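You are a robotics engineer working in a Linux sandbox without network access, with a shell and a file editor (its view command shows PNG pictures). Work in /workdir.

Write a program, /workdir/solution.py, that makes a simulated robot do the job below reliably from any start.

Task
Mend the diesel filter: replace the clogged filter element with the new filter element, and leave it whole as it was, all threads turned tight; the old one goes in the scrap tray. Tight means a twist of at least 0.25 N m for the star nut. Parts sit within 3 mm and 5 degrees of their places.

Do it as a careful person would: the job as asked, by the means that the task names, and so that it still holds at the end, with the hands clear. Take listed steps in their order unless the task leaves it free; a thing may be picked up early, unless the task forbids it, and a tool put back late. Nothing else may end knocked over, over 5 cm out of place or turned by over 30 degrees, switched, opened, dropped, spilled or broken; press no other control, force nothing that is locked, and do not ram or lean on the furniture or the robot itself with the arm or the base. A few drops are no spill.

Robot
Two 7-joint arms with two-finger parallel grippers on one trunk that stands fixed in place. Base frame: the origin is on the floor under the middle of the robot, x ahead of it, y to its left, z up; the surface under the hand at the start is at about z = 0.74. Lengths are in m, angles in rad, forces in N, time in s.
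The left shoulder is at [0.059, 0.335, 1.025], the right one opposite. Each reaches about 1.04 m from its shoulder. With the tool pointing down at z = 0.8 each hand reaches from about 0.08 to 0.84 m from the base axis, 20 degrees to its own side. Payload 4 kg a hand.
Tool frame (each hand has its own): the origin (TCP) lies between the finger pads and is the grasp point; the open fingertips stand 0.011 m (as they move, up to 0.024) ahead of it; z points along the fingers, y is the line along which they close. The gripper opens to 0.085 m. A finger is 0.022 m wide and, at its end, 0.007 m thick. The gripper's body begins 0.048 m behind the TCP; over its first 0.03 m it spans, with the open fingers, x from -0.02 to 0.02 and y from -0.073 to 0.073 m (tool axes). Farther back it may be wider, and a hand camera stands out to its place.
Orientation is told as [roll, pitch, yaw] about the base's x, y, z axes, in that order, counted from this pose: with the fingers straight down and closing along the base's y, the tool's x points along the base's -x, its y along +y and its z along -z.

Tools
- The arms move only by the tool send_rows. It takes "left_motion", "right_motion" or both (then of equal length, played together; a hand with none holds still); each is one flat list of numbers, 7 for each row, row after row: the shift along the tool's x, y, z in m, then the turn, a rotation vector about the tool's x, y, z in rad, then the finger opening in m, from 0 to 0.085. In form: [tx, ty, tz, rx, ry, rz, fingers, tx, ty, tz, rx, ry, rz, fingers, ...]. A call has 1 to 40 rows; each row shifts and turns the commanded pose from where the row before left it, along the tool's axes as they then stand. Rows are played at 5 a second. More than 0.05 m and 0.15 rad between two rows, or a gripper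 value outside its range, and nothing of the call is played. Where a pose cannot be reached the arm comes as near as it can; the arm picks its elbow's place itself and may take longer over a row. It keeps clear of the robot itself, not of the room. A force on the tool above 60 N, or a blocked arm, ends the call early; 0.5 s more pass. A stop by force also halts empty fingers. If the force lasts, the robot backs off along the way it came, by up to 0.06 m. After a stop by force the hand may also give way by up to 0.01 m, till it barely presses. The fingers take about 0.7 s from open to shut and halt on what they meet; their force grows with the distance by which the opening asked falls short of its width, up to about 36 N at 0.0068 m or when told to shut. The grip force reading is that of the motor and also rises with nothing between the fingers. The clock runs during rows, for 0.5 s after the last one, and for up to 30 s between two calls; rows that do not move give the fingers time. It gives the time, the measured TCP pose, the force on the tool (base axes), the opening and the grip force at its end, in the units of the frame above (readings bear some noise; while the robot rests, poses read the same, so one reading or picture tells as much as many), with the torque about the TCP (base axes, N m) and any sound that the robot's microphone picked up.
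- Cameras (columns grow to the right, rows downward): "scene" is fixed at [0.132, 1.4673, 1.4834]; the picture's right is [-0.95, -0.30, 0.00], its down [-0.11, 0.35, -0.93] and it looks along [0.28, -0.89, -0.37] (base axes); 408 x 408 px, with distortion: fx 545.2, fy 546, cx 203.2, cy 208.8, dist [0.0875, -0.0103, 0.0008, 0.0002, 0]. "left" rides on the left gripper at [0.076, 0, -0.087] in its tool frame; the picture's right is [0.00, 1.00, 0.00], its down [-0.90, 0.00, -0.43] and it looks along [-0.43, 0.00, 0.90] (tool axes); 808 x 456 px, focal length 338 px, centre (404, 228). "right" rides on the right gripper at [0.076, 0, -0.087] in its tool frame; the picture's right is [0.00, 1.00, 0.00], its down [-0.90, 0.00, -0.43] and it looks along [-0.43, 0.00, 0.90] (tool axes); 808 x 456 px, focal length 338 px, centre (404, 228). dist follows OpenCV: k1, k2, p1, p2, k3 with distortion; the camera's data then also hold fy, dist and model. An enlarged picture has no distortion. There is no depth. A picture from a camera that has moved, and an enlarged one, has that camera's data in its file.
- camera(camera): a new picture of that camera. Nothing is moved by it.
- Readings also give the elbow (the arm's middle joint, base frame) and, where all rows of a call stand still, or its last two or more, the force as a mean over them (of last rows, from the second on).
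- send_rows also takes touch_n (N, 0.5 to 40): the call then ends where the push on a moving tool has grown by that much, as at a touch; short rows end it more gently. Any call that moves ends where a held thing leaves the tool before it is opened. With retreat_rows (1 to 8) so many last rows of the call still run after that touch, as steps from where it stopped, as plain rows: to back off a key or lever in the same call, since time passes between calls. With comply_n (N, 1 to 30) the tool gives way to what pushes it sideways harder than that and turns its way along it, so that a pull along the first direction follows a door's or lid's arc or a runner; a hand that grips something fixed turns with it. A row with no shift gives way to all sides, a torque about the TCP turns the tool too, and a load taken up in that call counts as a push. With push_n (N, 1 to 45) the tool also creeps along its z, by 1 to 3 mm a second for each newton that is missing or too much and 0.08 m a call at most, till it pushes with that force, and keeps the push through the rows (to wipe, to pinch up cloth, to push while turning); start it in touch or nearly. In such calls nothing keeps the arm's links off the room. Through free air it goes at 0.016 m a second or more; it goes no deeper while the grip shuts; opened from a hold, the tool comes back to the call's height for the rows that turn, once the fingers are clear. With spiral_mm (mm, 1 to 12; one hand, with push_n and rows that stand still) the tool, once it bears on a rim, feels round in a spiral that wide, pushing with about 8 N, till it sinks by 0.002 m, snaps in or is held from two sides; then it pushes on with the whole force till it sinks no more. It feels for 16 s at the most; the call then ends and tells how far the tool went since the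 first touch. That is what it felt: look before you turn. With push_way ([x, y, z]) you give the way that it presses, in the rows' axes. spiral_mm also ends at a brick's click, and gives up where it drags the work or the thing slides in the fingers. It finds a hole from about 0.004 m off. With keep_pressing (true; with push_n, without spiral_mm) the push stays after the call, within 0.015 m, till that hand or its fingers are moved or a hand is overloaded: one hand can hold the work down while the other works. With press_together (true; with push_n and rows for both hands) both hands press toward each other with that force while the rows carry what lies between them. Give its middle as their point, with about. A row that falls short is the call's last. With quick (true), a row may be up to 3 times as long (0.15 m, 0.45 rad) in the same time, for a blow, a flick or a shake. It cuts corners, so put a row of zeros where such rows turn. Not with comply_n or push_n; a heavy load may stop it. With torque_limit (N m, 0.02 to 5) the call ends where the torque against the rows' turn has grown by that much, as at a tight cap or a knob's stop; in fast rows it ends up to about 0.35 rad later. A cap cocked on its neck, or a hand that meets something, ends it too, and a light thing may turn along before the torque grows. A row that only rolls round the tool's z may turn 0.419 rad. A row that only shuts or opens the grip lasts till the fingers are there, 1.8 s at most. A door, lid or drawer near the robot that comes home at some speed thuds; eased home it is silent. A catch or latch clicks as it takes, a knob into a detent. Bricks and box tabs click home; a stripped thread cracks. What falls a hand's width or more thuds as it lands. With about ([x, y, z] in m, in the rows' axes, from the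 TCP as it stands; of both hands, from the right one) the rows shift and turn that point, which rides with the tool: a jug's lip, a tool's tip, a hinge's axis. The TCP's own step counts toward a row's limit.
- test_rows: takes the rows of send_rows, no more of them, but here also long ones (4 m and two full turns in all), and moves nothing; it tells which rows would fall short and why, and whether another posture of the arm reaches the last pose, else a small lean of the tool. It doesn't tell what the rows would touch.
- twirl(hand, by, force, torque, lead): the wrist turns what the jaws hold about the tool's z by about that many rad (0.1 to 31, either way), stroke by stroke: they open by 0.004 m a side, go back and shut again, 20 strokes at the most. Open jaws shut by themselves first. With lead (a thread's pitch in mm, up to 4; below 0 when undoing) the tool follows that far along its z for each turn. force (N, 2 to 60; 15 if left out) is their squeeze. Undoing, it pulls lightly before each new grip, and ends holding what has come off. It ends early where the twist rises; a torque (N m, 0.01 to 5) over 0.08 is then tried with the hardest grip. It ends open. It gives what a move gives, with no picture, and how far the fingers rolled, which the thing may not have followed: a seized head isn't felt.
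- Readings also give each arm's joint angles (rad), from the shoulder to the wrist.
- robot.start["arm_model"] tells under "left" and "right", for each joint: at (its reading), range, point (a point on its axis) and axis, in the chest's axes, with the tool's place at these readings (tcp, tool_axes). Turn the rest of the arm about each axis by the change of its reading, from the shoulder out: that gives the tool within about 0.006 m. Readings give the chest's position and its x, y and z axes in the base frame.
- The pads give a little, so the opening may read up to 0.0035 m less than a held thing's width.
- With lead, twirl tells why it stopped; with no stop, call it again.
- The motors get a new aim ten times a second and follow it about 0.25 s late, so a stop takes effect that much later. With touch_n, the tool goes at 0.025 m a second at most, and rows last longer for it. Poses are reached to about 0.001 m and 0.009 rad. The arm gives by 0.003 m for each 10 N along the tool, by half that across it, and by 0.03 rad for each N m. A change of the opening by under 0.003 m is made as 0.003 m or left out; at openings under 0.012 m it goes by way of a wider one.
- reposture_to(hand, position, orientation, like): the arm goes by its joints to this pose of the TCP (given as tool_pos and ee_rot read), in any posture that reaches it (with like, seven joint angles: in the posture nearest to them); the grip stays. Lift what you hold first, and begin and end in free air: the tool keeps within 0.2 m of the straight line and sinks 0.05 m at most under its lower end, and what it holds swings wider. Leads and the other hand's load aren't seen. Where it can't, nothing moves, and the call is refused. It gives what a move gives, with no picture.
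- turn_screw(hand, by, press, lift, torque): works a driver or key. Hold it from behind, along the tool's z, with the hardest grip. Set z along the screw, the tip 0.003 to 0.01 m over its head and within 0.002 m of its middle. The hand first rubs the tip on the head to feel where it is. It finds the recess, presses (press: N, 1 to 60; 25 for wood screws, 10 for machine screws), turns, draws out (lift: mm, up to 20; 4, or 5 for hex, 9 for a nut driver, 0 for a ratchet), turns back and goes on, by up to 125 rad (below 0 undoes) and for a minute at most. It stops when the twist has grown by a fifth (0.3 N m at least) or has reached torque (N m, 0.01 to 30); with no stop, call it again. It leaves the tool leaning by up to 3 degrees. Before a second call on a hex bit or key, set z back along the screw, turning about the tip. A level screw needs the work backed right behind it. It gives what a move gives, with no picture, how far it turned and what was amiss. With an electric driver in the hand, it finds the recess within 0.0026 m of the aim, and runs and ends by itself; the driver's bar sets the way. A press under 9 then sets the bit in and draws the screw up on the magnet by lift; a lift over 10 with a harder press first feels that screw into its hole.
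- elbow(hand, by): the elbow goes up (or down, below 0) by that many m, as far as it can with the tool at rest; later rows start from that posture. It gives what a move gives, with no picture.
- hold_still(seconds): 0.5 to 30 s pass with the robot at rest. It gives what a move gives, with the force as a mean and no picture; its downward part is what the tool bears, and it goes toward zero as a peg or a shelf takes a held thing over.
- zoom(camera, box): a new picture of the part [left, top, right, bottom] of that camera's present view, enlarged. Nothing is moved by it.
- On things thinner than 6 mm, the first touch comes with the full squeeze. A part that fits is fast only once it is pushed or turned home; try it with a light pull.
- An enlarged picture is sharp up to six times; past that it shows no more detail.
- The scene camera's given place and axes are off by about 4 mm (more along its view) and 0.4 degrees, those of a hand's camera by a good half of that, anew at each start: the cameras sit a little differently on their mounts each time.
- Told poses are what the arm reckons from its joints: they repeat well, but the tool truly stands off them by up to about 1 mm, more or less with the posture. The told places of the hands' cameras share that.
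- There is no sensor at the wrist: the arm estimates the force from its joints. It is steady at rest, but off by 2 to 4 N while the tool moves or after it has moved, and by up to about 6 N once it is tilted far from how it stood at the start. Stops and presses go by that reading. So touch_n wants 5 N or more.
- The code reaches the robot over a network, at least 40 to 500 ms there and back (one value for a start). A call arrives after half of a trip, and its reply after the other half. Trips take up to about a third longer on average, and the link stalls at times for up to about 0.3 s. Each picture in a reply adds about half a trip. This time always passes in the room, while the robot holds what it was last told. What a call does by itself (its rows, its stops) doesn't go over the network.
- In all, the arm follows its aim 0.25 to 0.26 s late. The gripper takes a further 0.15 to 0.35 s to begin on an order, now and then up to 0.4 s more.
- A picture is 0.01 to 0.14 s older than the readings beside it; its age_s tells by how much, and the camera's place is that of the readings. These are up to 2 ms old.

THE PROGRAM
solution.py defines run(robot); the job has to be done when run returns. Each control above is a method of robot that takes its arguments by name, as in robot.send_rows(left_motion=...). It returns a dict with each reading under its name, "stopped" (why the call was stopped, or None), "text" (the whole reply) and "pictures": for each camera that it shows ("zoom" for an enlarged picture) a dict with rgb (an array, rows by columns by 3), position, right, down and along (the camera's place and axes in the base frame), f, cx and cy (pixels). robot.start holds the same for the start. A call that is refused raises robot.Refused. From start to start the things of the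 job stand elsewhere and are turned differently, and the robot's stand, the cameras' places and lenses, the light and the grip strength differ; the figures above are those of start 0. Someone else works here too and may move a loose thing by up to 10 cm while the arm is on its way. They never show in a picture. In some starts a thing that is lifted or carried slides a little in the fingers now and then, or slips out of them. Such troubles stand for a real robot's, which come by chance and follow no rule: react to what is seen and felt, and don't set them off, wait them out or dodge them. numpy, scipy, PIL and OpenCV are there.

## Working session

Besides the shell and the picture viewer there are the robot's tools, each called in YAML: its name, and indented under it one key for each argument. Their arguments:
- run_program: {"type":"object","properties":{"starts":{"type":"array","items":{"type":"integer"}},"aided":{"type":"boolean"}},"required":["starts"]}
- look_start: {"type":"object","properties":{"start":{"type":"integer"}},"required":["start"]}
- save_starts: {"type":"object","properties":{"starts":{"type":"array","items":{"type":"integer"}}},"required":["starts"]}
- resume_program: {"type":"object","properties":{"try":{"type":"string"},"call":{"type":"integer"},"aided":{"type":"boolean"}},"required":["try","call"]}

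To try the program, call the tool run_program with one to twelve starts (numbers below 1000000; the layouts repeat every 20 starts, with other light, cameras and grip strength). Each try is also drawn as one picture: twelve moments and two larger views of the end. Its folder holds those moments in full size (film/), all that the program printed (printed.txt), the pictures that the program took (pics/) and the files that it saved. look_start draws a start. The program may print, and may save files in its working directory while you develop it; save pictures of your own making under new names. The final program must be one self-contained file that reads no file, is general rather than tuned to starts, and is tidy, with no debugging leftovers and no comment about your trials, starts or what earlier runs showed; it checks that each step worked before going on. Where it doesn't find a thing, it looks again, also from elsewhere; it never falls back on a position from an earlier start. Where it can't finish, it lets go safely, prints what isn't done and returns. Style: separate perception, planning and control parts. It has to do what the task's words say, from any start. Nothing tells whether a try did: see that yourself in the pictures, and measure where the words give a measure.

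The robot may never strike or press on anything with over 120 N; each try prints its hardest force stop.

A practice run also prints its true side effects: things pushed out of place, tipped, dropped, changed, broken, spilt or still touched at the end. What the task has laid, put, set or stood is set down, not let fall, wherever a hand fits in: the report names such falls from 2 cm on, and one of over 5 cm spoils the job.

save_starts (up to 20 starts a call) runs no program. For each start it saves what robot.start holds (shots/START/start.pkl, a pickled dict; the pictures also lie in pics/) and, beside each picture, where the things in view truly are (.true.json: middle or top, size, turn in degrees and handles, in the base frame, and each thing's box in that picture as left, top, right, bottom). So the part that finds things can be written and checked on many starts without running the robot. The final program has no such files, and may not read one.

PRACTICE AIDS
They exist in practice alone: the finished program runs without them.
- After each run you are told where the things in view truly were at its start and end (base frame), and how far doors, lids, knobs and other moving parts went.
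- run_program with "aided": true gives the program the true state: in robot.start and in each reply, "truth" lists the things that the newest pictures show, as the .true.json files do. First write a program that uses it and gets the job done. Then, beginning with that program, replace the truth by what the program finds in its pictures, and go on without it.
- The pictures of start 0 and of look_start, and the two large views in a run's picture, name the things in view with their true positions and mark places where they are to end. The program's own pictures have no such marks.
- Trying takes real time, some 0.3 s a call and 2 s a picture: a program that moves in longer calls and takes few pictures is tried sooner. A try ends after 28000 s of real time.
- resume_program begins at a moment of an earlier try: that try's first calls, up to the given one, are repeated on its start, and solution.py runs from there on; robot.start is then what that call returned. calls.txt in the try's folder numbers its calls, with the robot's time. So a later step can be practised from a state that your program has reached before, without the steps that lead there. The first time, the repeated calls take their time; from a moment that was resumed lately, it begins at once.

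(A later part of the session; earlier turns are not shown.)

View /workdir/pics/all_scene.png

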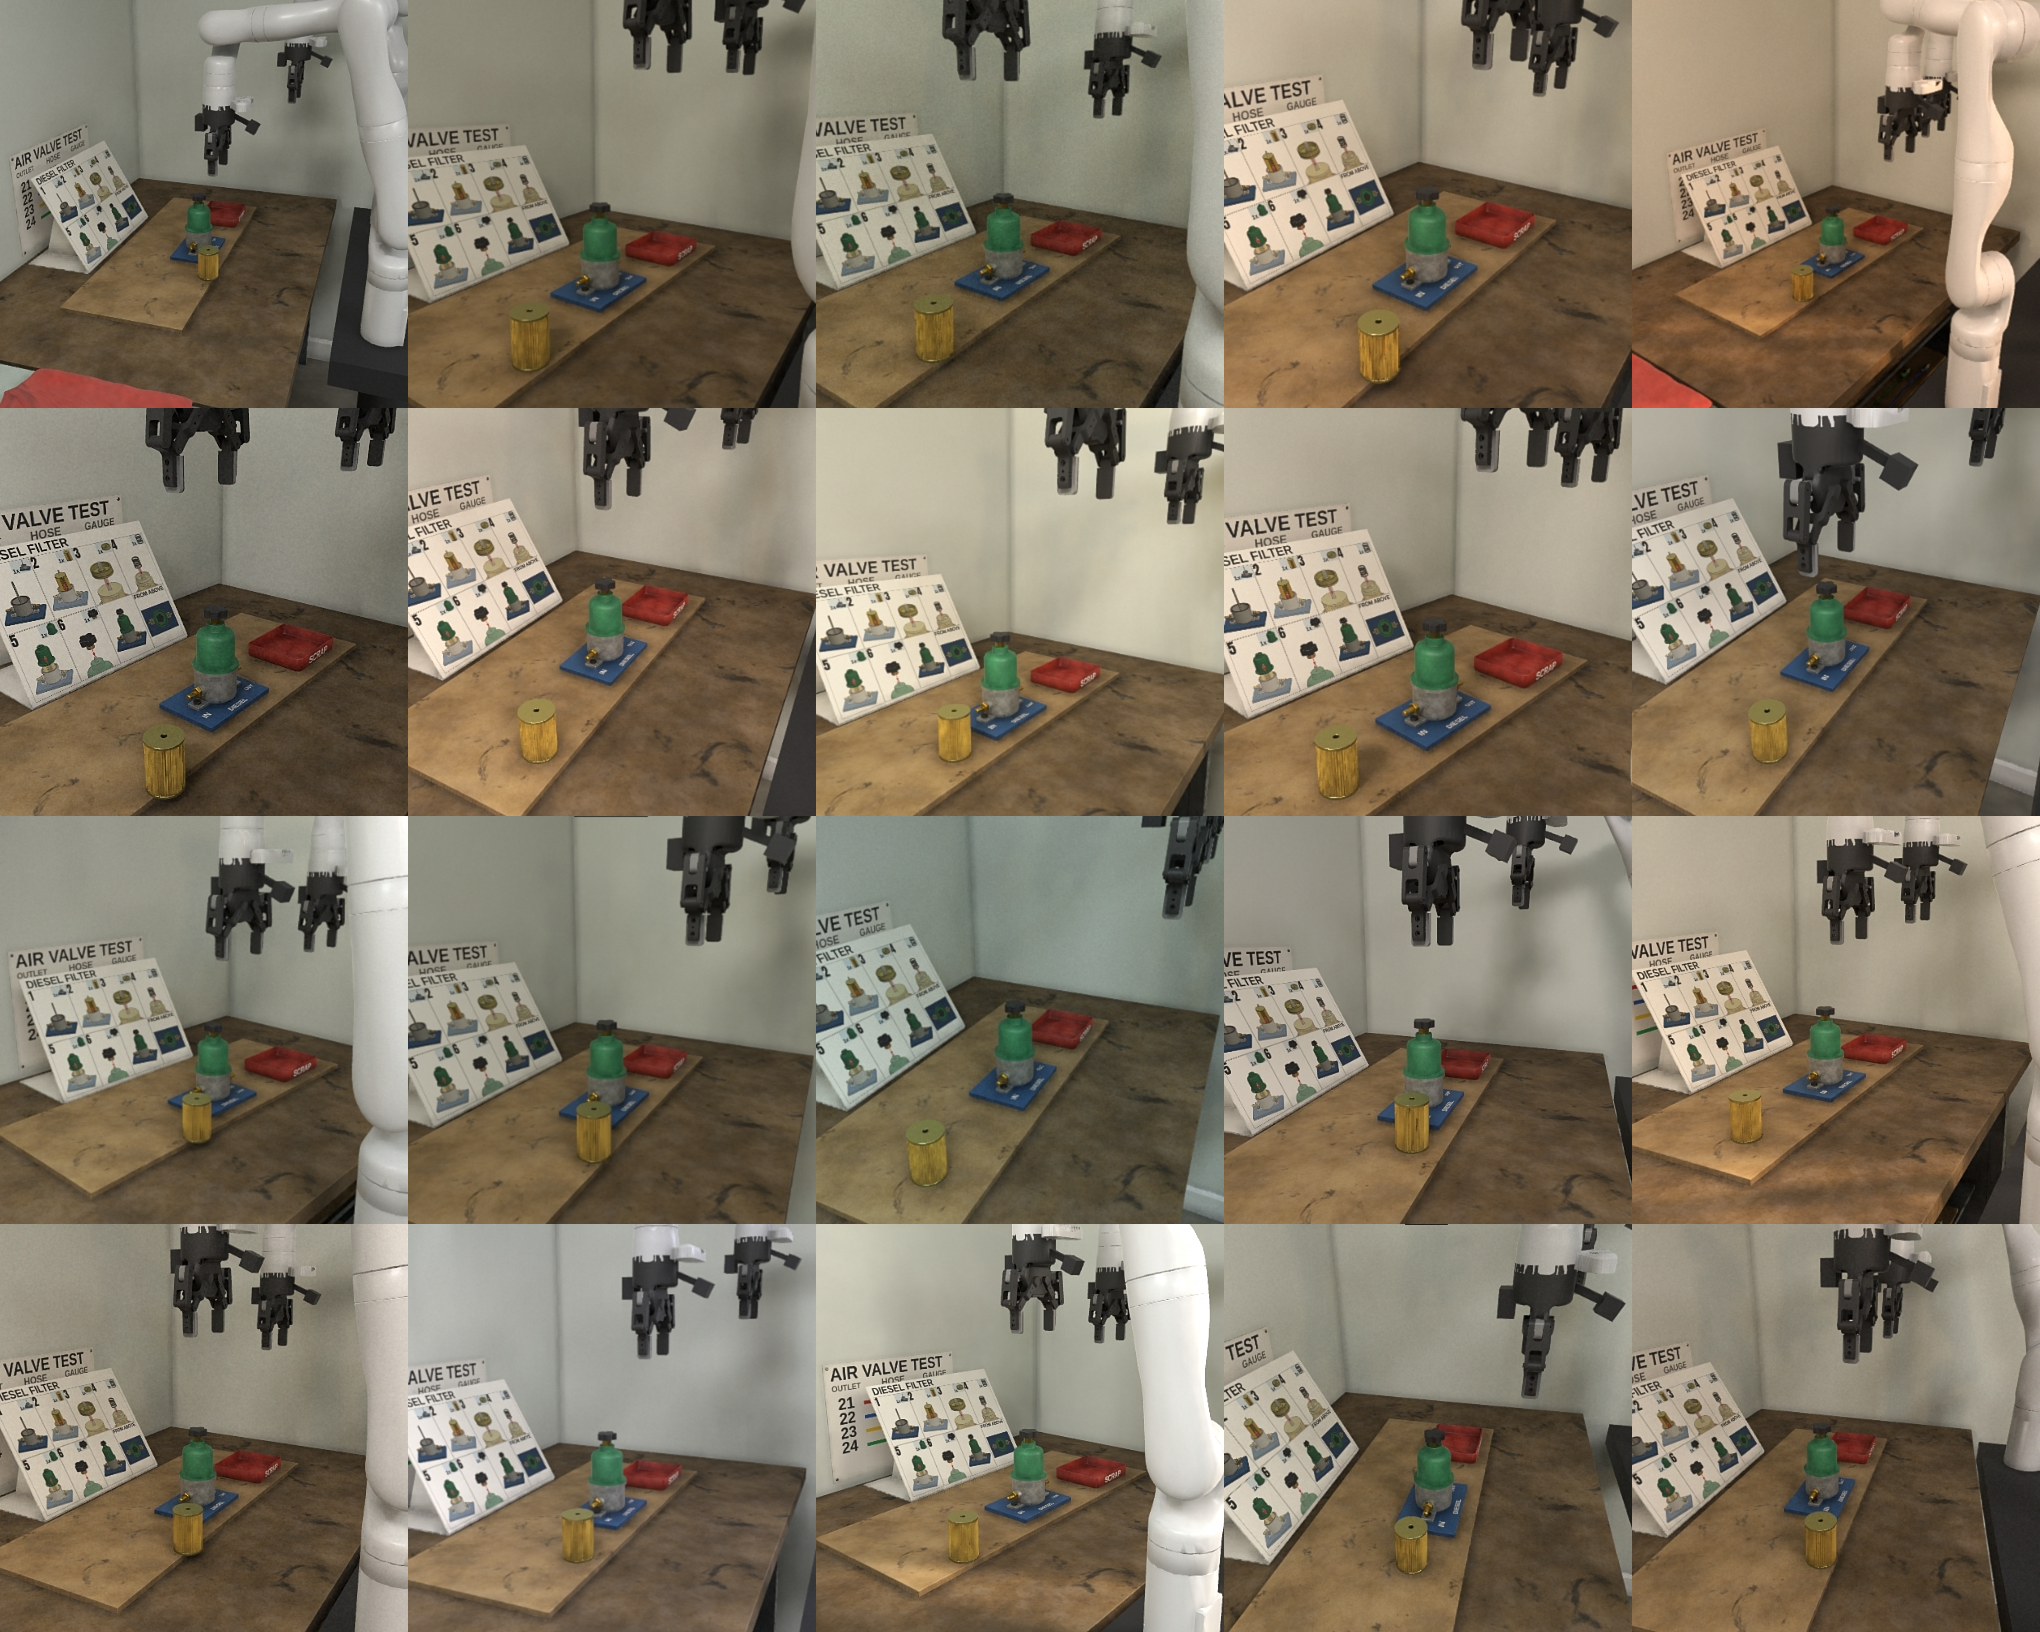

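View /workdir/pics/all_left.png

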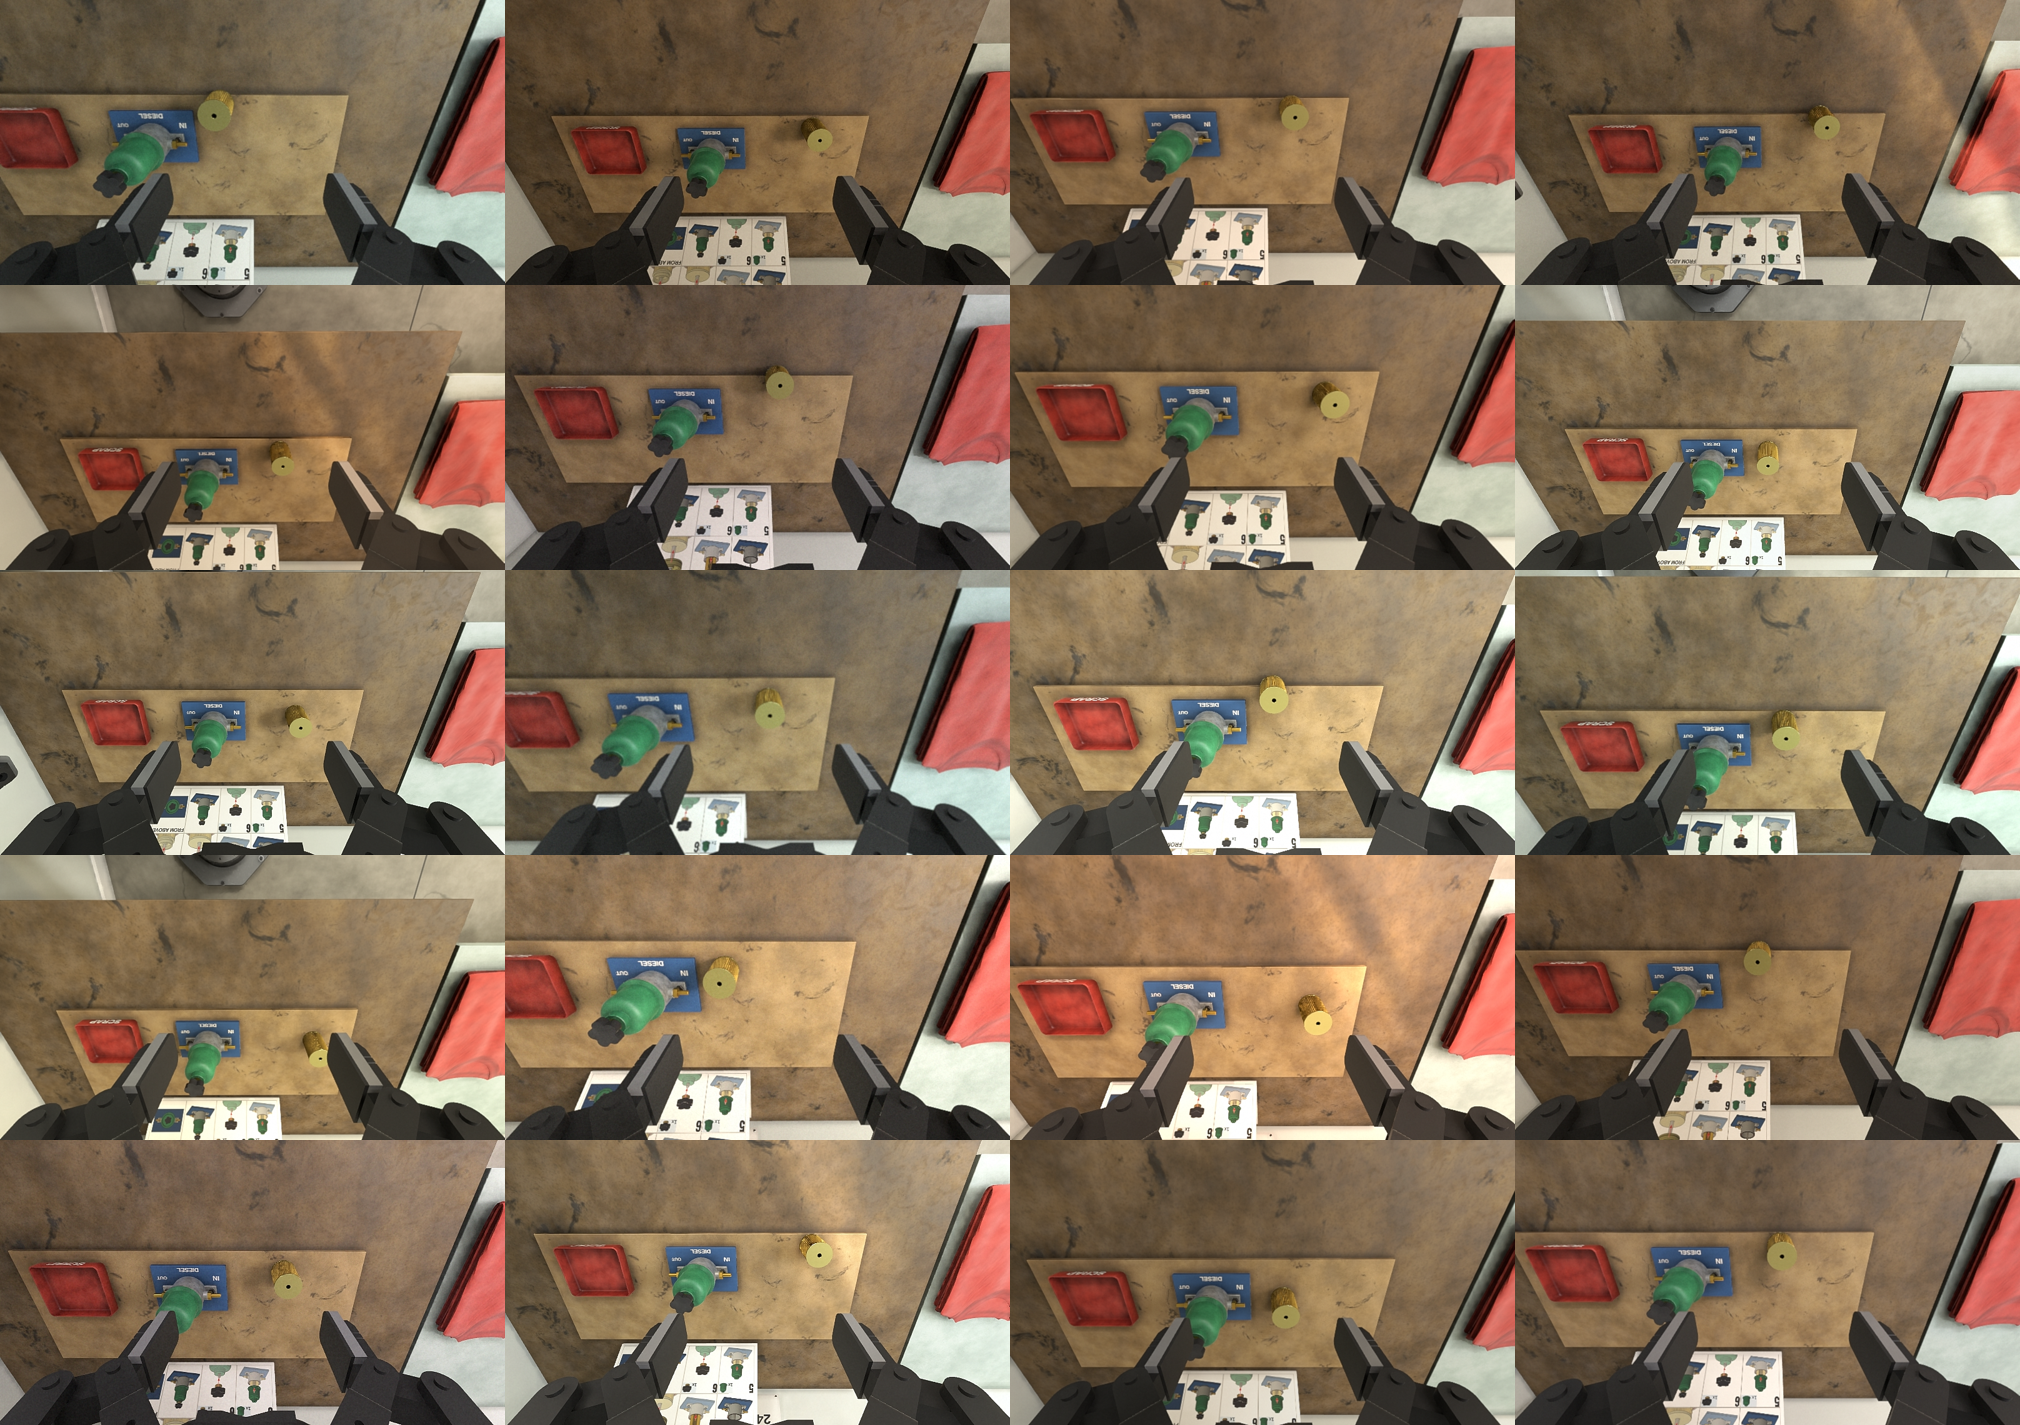

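View /workdir/pics/all_right.png

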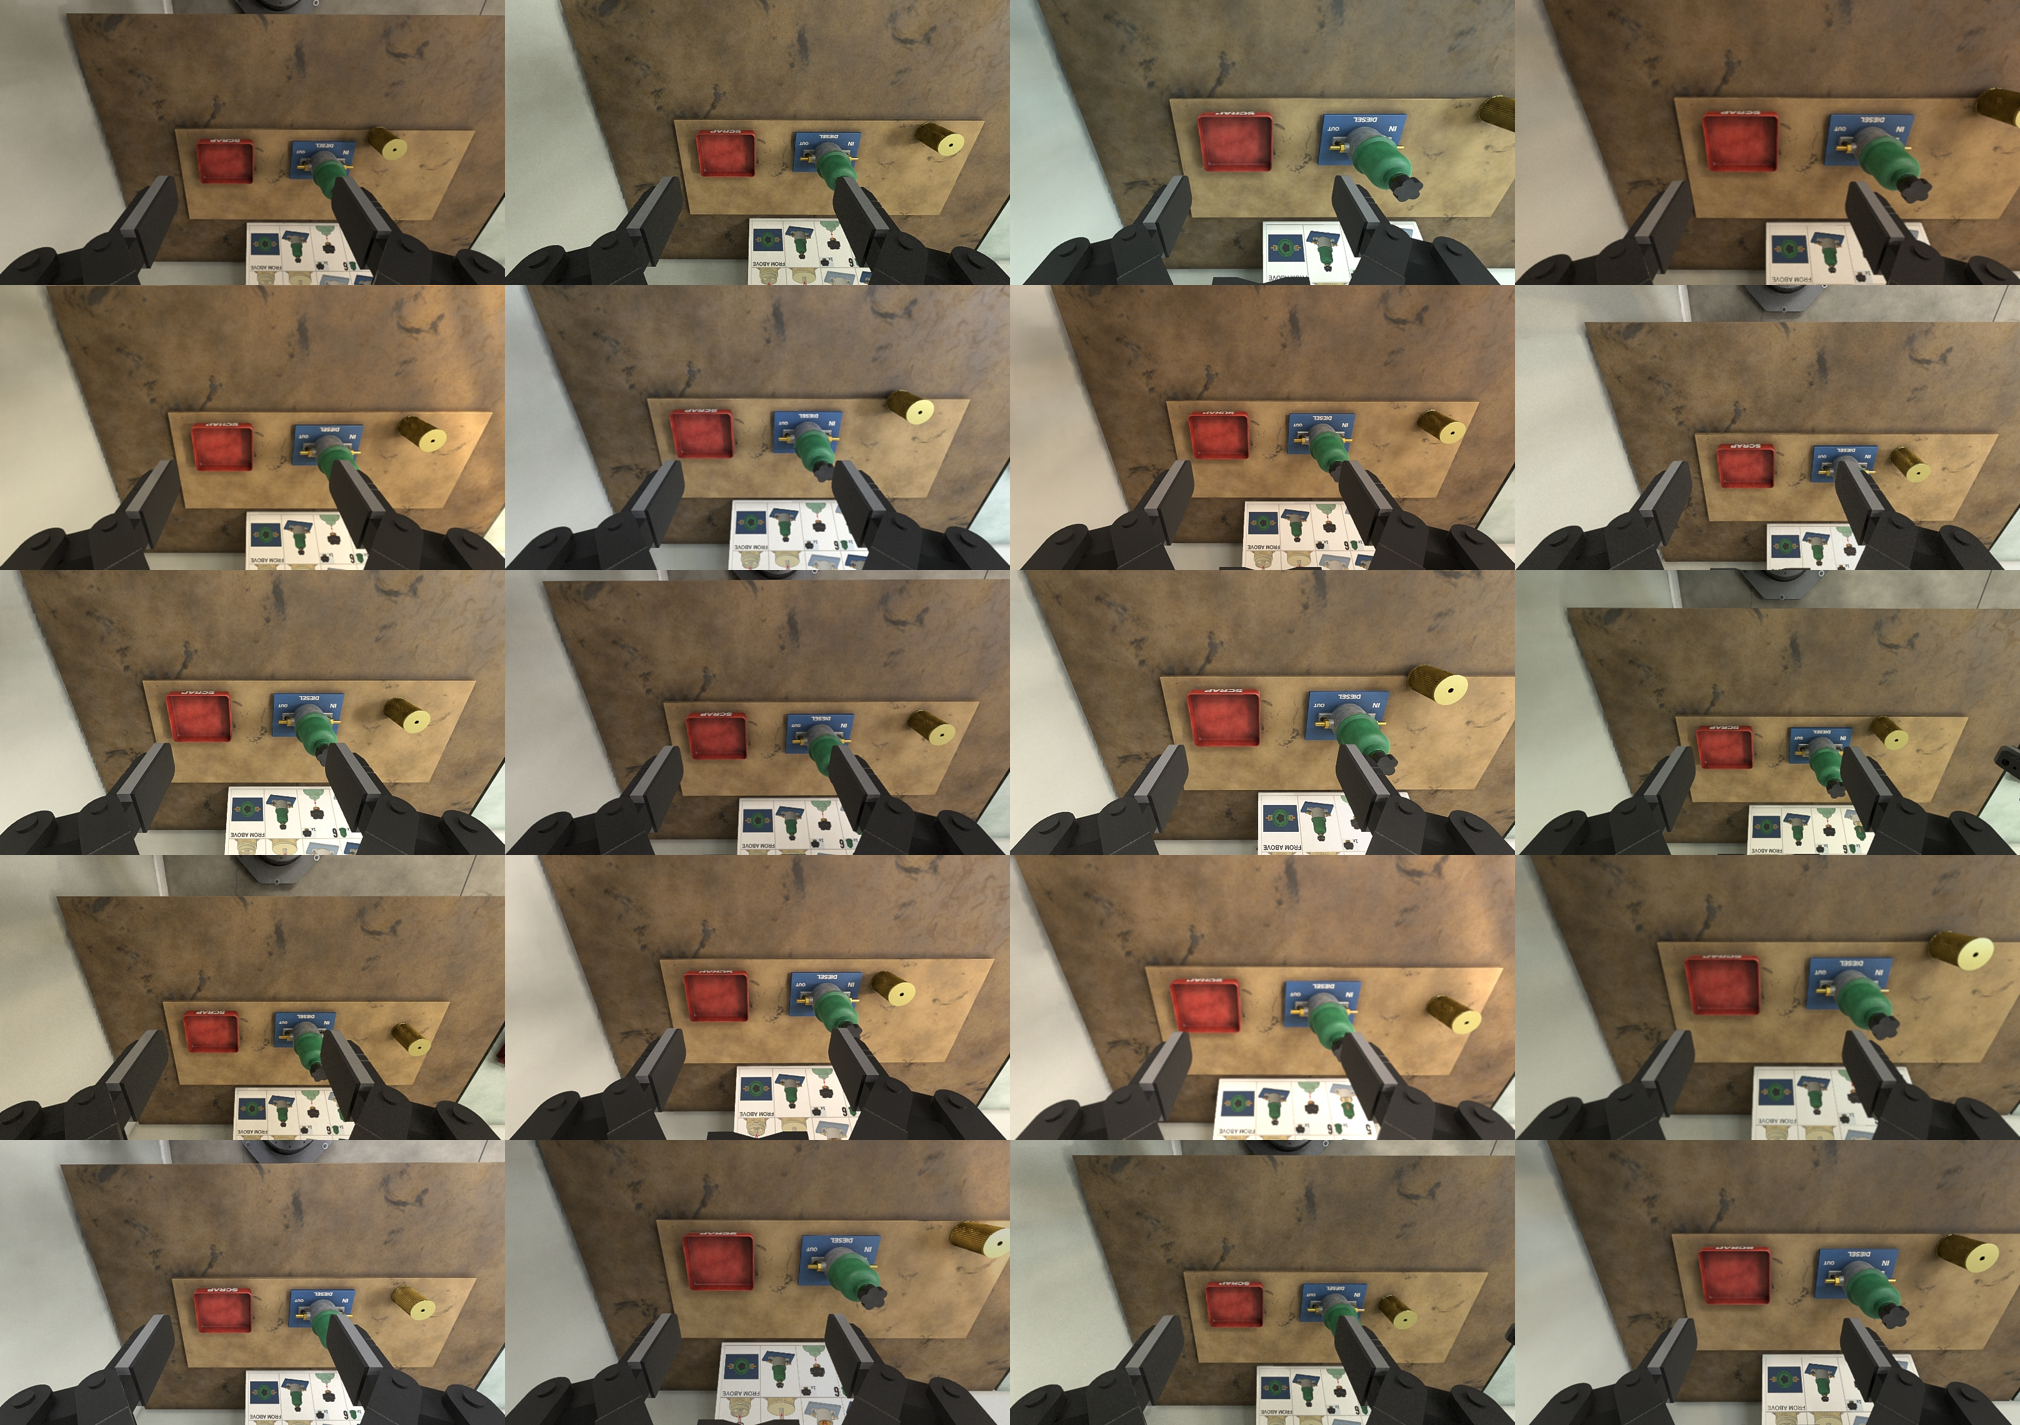

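```bash
cd /workdir; mkdir -p dev; cat > dev/base.py <<'E'
import numpy as np, pickle, json
from scipy.spatial.transform import Rotation as Rot
R0=np.diag([-1.,1.,-1.])
def rpy2R(r): return Rot.from_euler('xyz',r).as_matrix()@R0
def down(yaw=0.,pitch=0.,roll=0.): return rpy2R([roll,pitch,yaw])
class Arm:
    def __init__(s,robot,name):
        s.r=robot; s.n=name; s.last=robot.start; s.sync(); s.w=min(0.085,s.last[name+'_width'])
        if s.last[name+'_gripper_force']>5: s.w=0.
    def sync(s):
        s.p=np.array(s.last[s.n+'_tool_pos']); s.R=rpy2R(s.last[s.n+'_ee_rot'])
    def show(s,tag,full=False):
        d=s.last;n=s.n
        print(f"[{tag}] t={d['time']} p={d[n+'_tool_pos']} r={d[n+'_ee_rot']} F={d[n+'_ft_force']} M={d[n+'_moment']} w={d[n+'_width']} g={d[n+'_gripper_force']} j7={d[n+'_joint angles'][-1]} stop={d['stopped']}")
        ex=[l for l in d['text'].split('\n') if not l.startswith(('time','left_','right_','chest'))]
        if ex: print('     ',ex)
    def rows(s,p,R,w,step=0.03,rstep=0.12):
        dp=p-s.p; rv=Rot.from_matrix(s.R.T@R).as_rotvec()
        n=max(1,int(np.ceil(np.linalg.norm(dp)/step)),int(np.ceil(np.linalg.norm(rv)/rstep)))
        out=[];Rc=s.R.copy()
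        for i in range(n):
            out.append(list(Rc.T@dp/n)+list(rv/n)+[w]); Rc=Rc@Rot.from_rotvec(rv/n).as_matrix()
        return out
    def go(s,p=None,R=None,w=None,step=0.03,rstep=0.12,tag='',still=0,**kw):
        p=s.p if p is None else np.array(p,float); R=s.R if R is None else R; w=s.w if w is None else w
        rows=s.rows(p,R,w,step,rstep)+[[0]*6+[w]]*still
        s.w=w
        for i in range(0,len(rows),40):
            s.last=s.r.send_rows(**{s.n+'_motion':[float(x) for r in rows[i:i+40] for x in r]},**kw)
            if s.last['stopped']: break
        if s.last['stopped'] or 'push_n' in kw or 'comply_n' in kw: s.sync()
        else: s.p=p;s.R=R
        s.show(tag); return s.last
    def rel(s,d,**kw): return s.go(s.p+np.array(d),**kw)
    def call(s,fn,tag='',**kw):
        s.last=getattr(s.r,fn)(**kw); s.sync(); s.show(tag or fn); return s.last
def truth(d):
    return {t['name']:t for t in d.get('truth',[])}
def ptruth(d):
    for t in d.get('truth',[]): print('    T',{k:v for k,v in t.items() if k!='box'})
E
cat > dev/e1.py <<'E'
def run(robot):
    L=Arm(robot,'left'); Rr=Arm(robot,'right')
    print(robot.start.keys()); ptruth(robot.start)
    d=robot.zoom(camera='scene',box=[0,90,210,300]); print(d['text'],d.keys(),{k:(v if k!='rgb' else v.shape) for k,v in d['pictures']['zoom'].items()})
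    d=robot.zoom(camera='scene',box=[150,190,280,320])
    d=L.go([0.62,0.1,1.05],down(0,-0.6),tag='card'); print(d['pictures'].keys(), d.keys())
    robot.camera(camera='left')
    d=robot.zoom(camera='left',box=[200,0,600,230]); print({k:(v if k!='rgb' else v.shape) for k,v in d['pictures']['zoom'].items()})
    d=L.go([0.535,0.02,1.0],down(),tag='above')
    robot.camera(camera='left')
    d=L.go([0.535,0.02,0.96],down(),tag='above')
    robot.camera(camera='left')
    robot.zoom(camera='left',box=[304,150,504,350])
E
cat dev/base.py dev/e1.py > solution.py
```

```text
(no output)
```

run_program:
  starts: [5]
  aided: true

```text
start 5: the program ran to its end; ended at 9 s after 10 calls; force stops 0; side effects: none; picture: runs/002_start5/film.png
truly, at the start (base frame, m): new filter element middle [0.449, 0.24, 0.792], turned -158.0 degrees; filter dome middle [0.535, 0.02, 0.863], turned -90.0 degrees; star nut middle [0.535, 0.02, 0.918], turned -90.0 degrees; filter scrap top [0.535, -0.245, 0.756], turned -90.0 degrees; diesel filter bowl middle [0.535, 0.02, 0.834], turned -90.0 degrees
truly, at the end (base frame, m): new filter element middle [0.449, 0.24, 0.792], turned -158.0 degrees; filter dome middle [0.535, 0.02, 0.863], turned -90.0 degrees; star nut middle [0.535, 0.02, 0.918], turned -90.0 degrees; filter scrap top [0.535, -0.245, 0.756], turned -90.0 degrees; diesel filter bowl middle [0.535, 0.02, 0.834], turned -90.0 degrees; filter job board middle [0.605, 0.02, 0.746], turned -90.0 degrees; scrap tray middle [0.535, -0.245, 0.767], turned -90.0 degrees; diesel filter leaflet middle [0.879, 0.026, 0.873], turned -90.0 degrees
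ht_elbow', 'chest position', 'chest axes', 'truth', 'pictures', 'arm_model'])
    T {'name': 'new filter element', 'centre': [0.449, 0.24, 0.792], 'size': [0.056, 0.056, 0.08], 'yaw': -158.0, 'tilt': 0, 'foot_top_z': [0.752, 0.832]}
    T {'name': 'filter dome', 'centre': [0.535, 0.02, 0.863], 'size': [0.082, 0.082, 0.085], 'yaw': -90.0, 'tilt': 0, 'foot_top_z': [0.821, 0.906]}
    T {'name': 'star nut', 'centre': [0.535, 0.02, 0.918], 'size': [0.04, 0.042, 0.025], 'yaw': -90.0, 'tilt': 0, 'foot_top_z': [0.906, 0.931]}
    T {'name': 'filter scrap', 'top': [0.535, -0.245, 0.756], 'size': [0.144, 0.124], 'yaw': -90.0}
    T {'name': 'diesel filter bowl', 'centre': [0.535, 0.02, 0.834], 'size': [0.17, 0.12, 0.165], 'yaw': -90.0, 'tilt': 0, 'foot_top_z': [0.752, 0.917]}
1.95 times; it has an f, cx and cy of its own dict_keys(['stopped', 'text', '1.95 times; it has an f, cx and cy of its own', 'truth', 'pictures']) {'position': array([0.0383, 0.643 , 1.2221]), 'right': array([-0.7742, -0.6329,  0.    ]), 'down': array([-0.2283,  0.2792, -0.9327]), 'along': array([ 0.5903, -0.7221, -0.3607]), 'f': 979.5, 'cx': 393.1, 'cy': 230.6, 'age_s': 0.104, 'rgb': (408, 408, 3)}
[card] t=3.8 p=[0.6209, 0.1007, 1.0504] r=[-0.002, -0.599, 0.004] F=[-2.0, 0.8, 1.0] M=[-0.1, -0.2, 0.16] w=0.0851 g=0.1 j7=2.232 stop=None
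      ["left joints allow a turn about the tool's z of: [1.047, -6.283]"]
dict_keys([]) dict_keys(['stopped', 'text', 'time', 'left_tool_pos', 'left_ee_rot', 'left_ft_force', 'left_moment', 'left_width', 'left_gripper_force', 'left_joint angles', 'left_elbow', 'right_tool_pos', 'right_ee_rot', 'right_ft_force', 'right_moment', 'right_width', 'right_gripper_force', 'right_joint angles', 'right_elbow', "left joints allow a turn about the tool's z of", 'chest position', 'chest axes', 'truth', 'pictures'])
{'position': array([0.5096, 0.0995, 1.078 ]), 'right': array([-3.4e-03,  1.0e+00, -7.0e-04]), 'down': array([0.5037, 0.0024, 0.8639]), 'along': array([ 0.8639,  0.0027, -0.5037]), 'f': 670.6, 'cx': 411.9, 'cy': 452.0, 'age_s': 0.028, 'rgb': (456, 808, 3)}
[above] t=6.2 p=[0.5356, 0.0205, 0.9999] r=[0.0, 0.0, 0.0] F=[-0.3, 0.9, -1.0] M=[-0.14, 0.06, 0.11] w=0.0851 g=0.2 j7=2.403 stop=None
      ["left joints allow a turn about the tool's z of: [0.873, -6.109]"]
[above] t=8.4 p=[0.5354, 0.0193, 0.9603] r=[0.0, 0.0, 0.0] F=[0.2, 1.6, 0.1] M=[-0.3, 0.14, 0.06] w=0.0851 g=0.1 j7=2.386 stop=None
      ["left joints allow a turn about the tool's z of: [0.873, -6.109]"]
```

```bash
cd /workdir; ls runs runs/002_start5 runs/002_start5/pics; cat runs/002_start5/calls.txt | cut -c1-200
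```

```text
runs:
002_start5

runs/002_start5:
calls.txt
film
film.png
pics
printed.txt
solution.py

runs/002_start5/pics:
000_left.json
000_left.png
000_right.json
000_right.png
000_scene.json
000_scene.png
001_zoom.json
001_zoom.png
002_zoom.json
002_zoom.png
004_left.json
004_left.png
005_zoom.json
005_zoom.png
008_left.json
008_left.png
010_left.json
010_left.png
011_zoom.json
011_zoom.png
1 0.1 s zoom
2 0.5 s zoom
3 3.8 s send_rows
4 4.0 s camera
5 4.3 s zoom
6 6.2 s send_rows
7 6.4 s camera
8 8.4 s send_rows
9 8.6 s camera
10 8.9 s zoom
```

```bash
cd /workdir; cat > dev/mont.py <<'E'
import sys
from PIL import Image, ImageDraw
def mont(files,out,cols=2,h=456):
    ims=[]
    for f in files:
        rot=f.endswith('!'); f=f.rstrip('!')
        im=Image.open(f).convert('RGB')
        if rot: im=im.rotate(180)
        im=im.resize((int(im.width*h/im.height),h),Image.LANCZOS)
        ImageDraw.Draw(im).text((3,3),'/'.join(f.split('/')[-3:]),fill=(255,255,0)); ims.append(im)
    rows=[ims[i:i+cols] for i in range(0,len(ims),cols)]
    W=max(sum(i.width for i in r) for r in rows)
    M=Image.new('RGB',(W,h*len(rows)))
    for j,r in enumerate(rows):
        x=0
        for i in r: M.paste(i,(x,j*h)); x+=i.width
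    M.save(out,quality=90)
if __name__=='__main__':
    mont(sys.argv[4:],sys.argv[1],int(sys.argv[2]),int(sys.argv[3]))
E
P=runs/002_start5/pics; python3 dev/mont.py pics/m.jpg 2 400 $P/001_zoom.png $P/002_zoom.png $P/004_left.png! $P/008_left.png $P/010_left.png $P/011_zoom.png
```

```text
(no output)
```

View /workdir/pics/m.jpg

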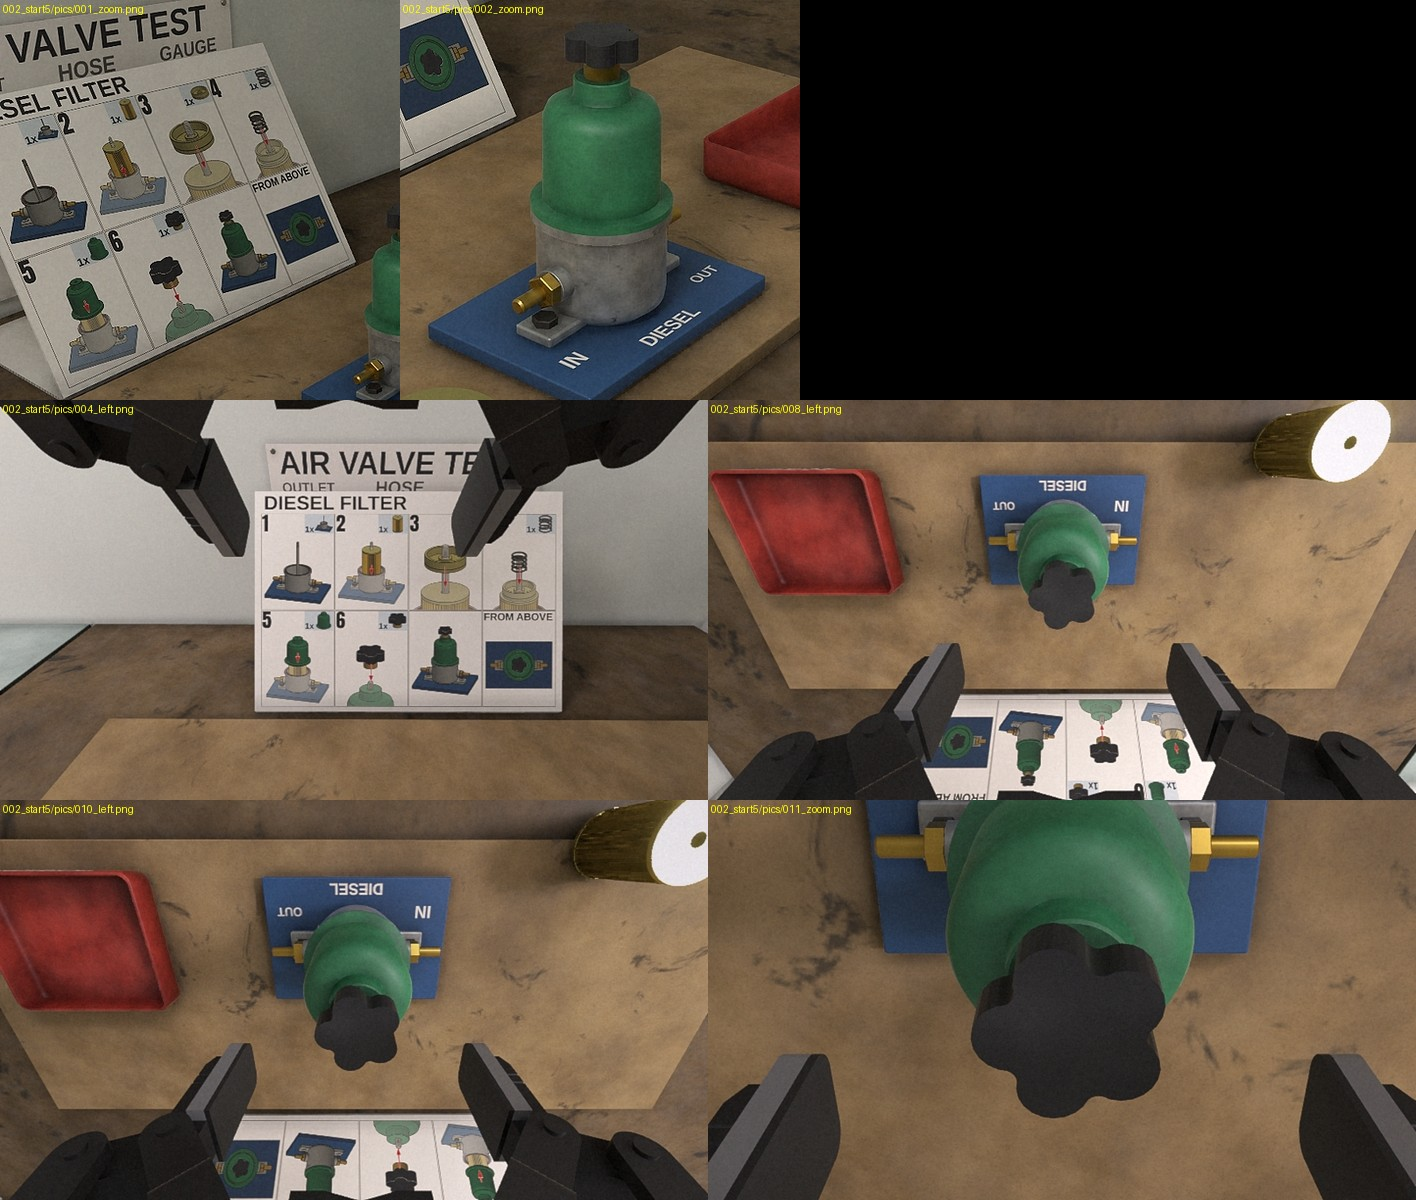

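```bash
cd /workdir
cat > dev/e2.py <<'E'
def run(robot):
    L=Arm(robot,'left'); Rr=Arm(robot,'right')
    c=np.array([0.535,0.02,0.])
    Rr.go([0.4,-0.3,1.1],down(),tag='away')
    L.go(c+[0,0,0.97],down(-np.pi/2),w=0.06,tag='above')
    L.go(c+[0,0,0.936],tag='at',step=0.01)
    robot.zoom(camera='scene',box=[170,170,260,260])
    L.go(w=0.0,tag='shut',still=3)
    robot.zoom(camera='scene',box=[170,170,260,260])
    robot.camera(camera='left')
    for i in range(3):
        d=L.call('twirl',hand='left',by=-20,force=40,lead=-1.25); ptruth(d)
        d=robot.zoom(camera='scene',box=[170,170,260,260]); ptruth(d)
        if L.last['left_gripper_force']>5: break
    L.w=0
    L.rel([0,0,0.03],step=0.005,tag='lift',touch_n=10)
    d=robot.zoom(camera='scene',box=[170,150,280,260]); ptruth(d)
    robot.camera(camera='left')
E
cat dev/base.py dev/e2.py > solution.py
```

```text
(no output)
```

run_program:
  starts: [5]
  aided: true

```text
start 5: the program ran to its end; ended at 15 s after 12 calls; force stops 0; side effects: none; picture: runs/003_start5/film.png
truly, at the start (base frame, m): new filter element middle [0.449, 0.24, 0.792], turned -158.0 degrees; filter dome middle [0.535, 0.02, 0.863], turned -90.0 degrees; star nut middle [0.535, 0.02, 0.918], turned -90.0 degrees; filter scrap top [0.535, -0.245, 0.756], turned -90.0 degrees; diesel filter bowl middle [0.535, 0.02, 0.834], turned -90.0 degrees
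truly, at the end (base frame, m): new filter element middle [0.449, 0.24, 0.792], turned -158.0 degrees; filter dome middle [0.535, 0.02, 0.863], turned -90.0 degrees; star nut middle [0.535, 0.02, 0.918], turned -90.0 degrees; filter scrap top [0.535, -0.245, 0.756], turned -90.0 degrees; diesel filter bowl middle [0.535, 0.02, 0.834], turned -90.0 degrees; filter job board middle [0.605, 0.02, 0.746], turned -90.0 degrees; scrap tray middle [0.535, -0.245, 0.767], turned -90.0 degrees; diesel filter leaflet middle [0.879, 0.026, 0.873], turned -90.0 degrees
'new filter element', 'centre': [0.449, 0.24, 0.792], 'size': [0.056, 0.056, 0.08], 'yaw': -158.0, 'tilt': 0, 'foot_top_z': [0.752, 0.832]}
    T {'name': 'filter dome', 'centre': [0.535, 0.02, 0.863], 'size': [0.082, 0.082, 0.085], 'yaw': -90.0, 'tilt': 0, 'foot_top_z': [0.821, 0.906]}
    T {'name': 'star nut', 'centre': [0.535, 0.02, 0.918], 'size': [0.04, 0.042, 0.025], 'yaw': -90.0, 'tilt': 0, 'foot_top_z': [0.906, 0.931]}
    T {'name': 'filter scrap', 'top': [0.535, -0.245, 0.756], 'size': [0.144, 0.124], 'yaw': -90.0}
    T {'name': 'diesel filter bowl', 'centre': [0.535, 0.02, 0.834], 'size': [0.17, 0.12, 0.165], 'yaw': -90.0, 'tilt': 0, 'foot_top_z': [0.752, 0.917]}
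    T {'name': 'filter job board', 'centre': [0.605, 0.02, 0.746], 'size': [0.8, 0.32, 0.012], 'yaw': -90.0, 'tilt': 0, 'foot_top_z': [0.74, 0.752]}
    T {'name': 'scrap tray', 'centre': [0.535, -0.245, 0.767], 'size': [0.15, 0.13, 0.03], 'yaw': -90.0, 'tilt': 0, 'foot_top_z': [0.752, 0.782]}
    T {'name': 'diesel filter leaflet', 'centre': [0.879, 0.026, 0.873], 'size': [0.42, 0.193, 0.265], 'yaw': -90.0, 'tilt': 0, 'foot_top_z': [0.74, 1.005]}
[lift] t=14.6 p=[0.5124, 0.0508, 0.9999] r=[0.004, 0.0, -1.286] F=[-1.0, 0.9, -2.2] M=[-0.14, -0.08, 0.07] w=0.0 g=28.9 j7=3.061 stop=None
      ["left joints allow a turn about the tool's z of: [0.0, -6.283]"]
    T {'name': 'new filter element', 'centre': [0.449, 0.24, 0.792], 'size': [0.056, 0.056, 0.08], 'yaw': -158.0, 'tilt': 0, 'foot_top_z': [0.752, 0.832]}
    T {'name': 'filter dome', 'centre': [0.535, 0.02, 0.863], 'size': [0.082, 0.082, 0.085], 'yaw': -90.0, 'tilt': 0, 'foot_top_z': [0.821, 0.906]}
    T {'name': 'star nut', 'centre': [0.535, 0.02, 0.918], 'size': [0.04, 0.042, 0.025], 'yaw': -90.0, 'tilt': 0, 'foot_top_z': [0.906, 0.931]}
    T {'name': 'filter scrap', 'top': [0.535, -0.245, 0.756], 'size': [0.144, 0.124], 'yaw': -90.0}
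    T {'name': 'diesel filter bowl', 'centre': [0.535, 0.02, 0.834], 'size': [0.17, 0.12, 0.165], 'yaw': -90.0, 'tilt': 0, 'foot_top_z': [0.752, 0.917]}
    T {'name': 'filter job board', 'centre': [0.605, 0.02, 0.746], 'size': [0.8, 0.32, 0.012], 'yaw': -90.0, 'tilt': 0, 'foot_top_z': [0.74, 0.752]}
    T {'name': 'scrap tray', 'centre': [0.535, -0.245, 0.767], 'size': [0.15, 0.13, 0.03], 'yaw': -90.0, 'tilt': 0, 'foot_top_z': [0.752, 0.782]}
    T {'name': 'diesel filter leaflet', 'centre': [0.879, 0.026, 0.873], 'size': [0.42, 0.193, 0.265], 'yaw': -90.0, 'tilt': 0, 'foot_top_z': [0.74, 1.005]}
```

```bash
cd /workdir; grep -v '    T' runs/003_start5/printed.txt
```

```text
[away] t=2.1 p=[0.3992, -0.3005, 1.0996] r=[0.0, 0.002, 0.002] F=[-0.8, 0.7, 0.1] M=[-0.22, -0.18, 0.11] w=0.0851 g=0.2 j7=3.068 stop=None
      ["right joints allow a turn about the tool's z of: [6.109, 0.0]"]
[above] t=5.5 p=[0.5133, 0.0514, 1.0035] r=[0.002, -0.002, -1.286] F=[0.1, 1.9, 1.1] M=[-0.32, 0.05, 0.01] w=0.0605 g=0.1 j7=3.063 stop=None
      ['left hand out of reach, approached as far as the arm can: row 12 (row 12: joint 6, 7 at its end (1 is at the shoulder); short by 0.011 m and 0.052 rad)', "left joints allow a turn about the tool's z of: [0.0, -6.283]"]
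[at] t=7.0 p=[0.513, 0.0511, 0.97] r=[0.004, 0.0, -1.286] F=[-1.2, -0.2, 2.4] M=[-0.03, -0.04, 0.33] w=0.0605 g=0.0 j7=3.056 stop=None
      ["left joints allow a turn about the tool's z of: [0.0, -6.283]"]
[shut] t=9.6 p=[0.513, 0.0511, 0.9703] r=[0.004, 0.0, -1.286] F=[-1.1, -0.3, 2.2] M=[-0.02, -0.04, 0.33] w=0.0 g=28.8 j7=3.058 stop=None
      ["left joints allow a turn about the tool's z of: [0.0, -6.283]"]
[twirl] t=12.4 p=[0.513, 0.0511, 0.9703] r=[0.004, 0.0, -1.286] F=[-1.0, -0.2, 2.3] M=[-0.03, -0.02, 0.33] w=0.0 g=29.0 j7=3.058 stop=the jaws are shut, and hold nothing
      ['fingers rolled: 0.0', 'strokes: 0', 'stopped: the jaws are shut, and hold nothing']
[lift] t=14.6 p=[0.5124, 0.0508, 0.9999] r=[0.004, 0.0, -1.286] F=[-1.0, 0.9, -2.2] M=[-0.14, -0.08, 0.07] w=0.0 g=28.9 j7=3.061 stop=None
      ["left joints allow a turn about the tool's z of: [0.0, -6.283]"]
```

```bash
cd /workdir
python3 - <<'E'
s=open('dev/base.py').read()
s=s[:s.index('def ptruth')]+'''def ptruth(d):
    for t in d.get('truth',[]):
        if not any(k in t['name'] for k in ('scrap','board','leaflet','bowl')): print('    T',t['name'],t['centre'],t['size'],'yaw',t['yaw'],'tilt',t['tilt'],t['foot_top_z'])
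'''
open('dev/base.py','w').write(s)
E
sed -i 's/down(-np.pi\/2)/down(0)/; s/Rr.go(\[0.4,-0.3,1.1\],down()/Rr.go([0.4,-0.3,1.1],down(-0.5)/' dev/e2.py; cat dev/base.py dev/e2.py > solution.py
```

```text
(no output)
```

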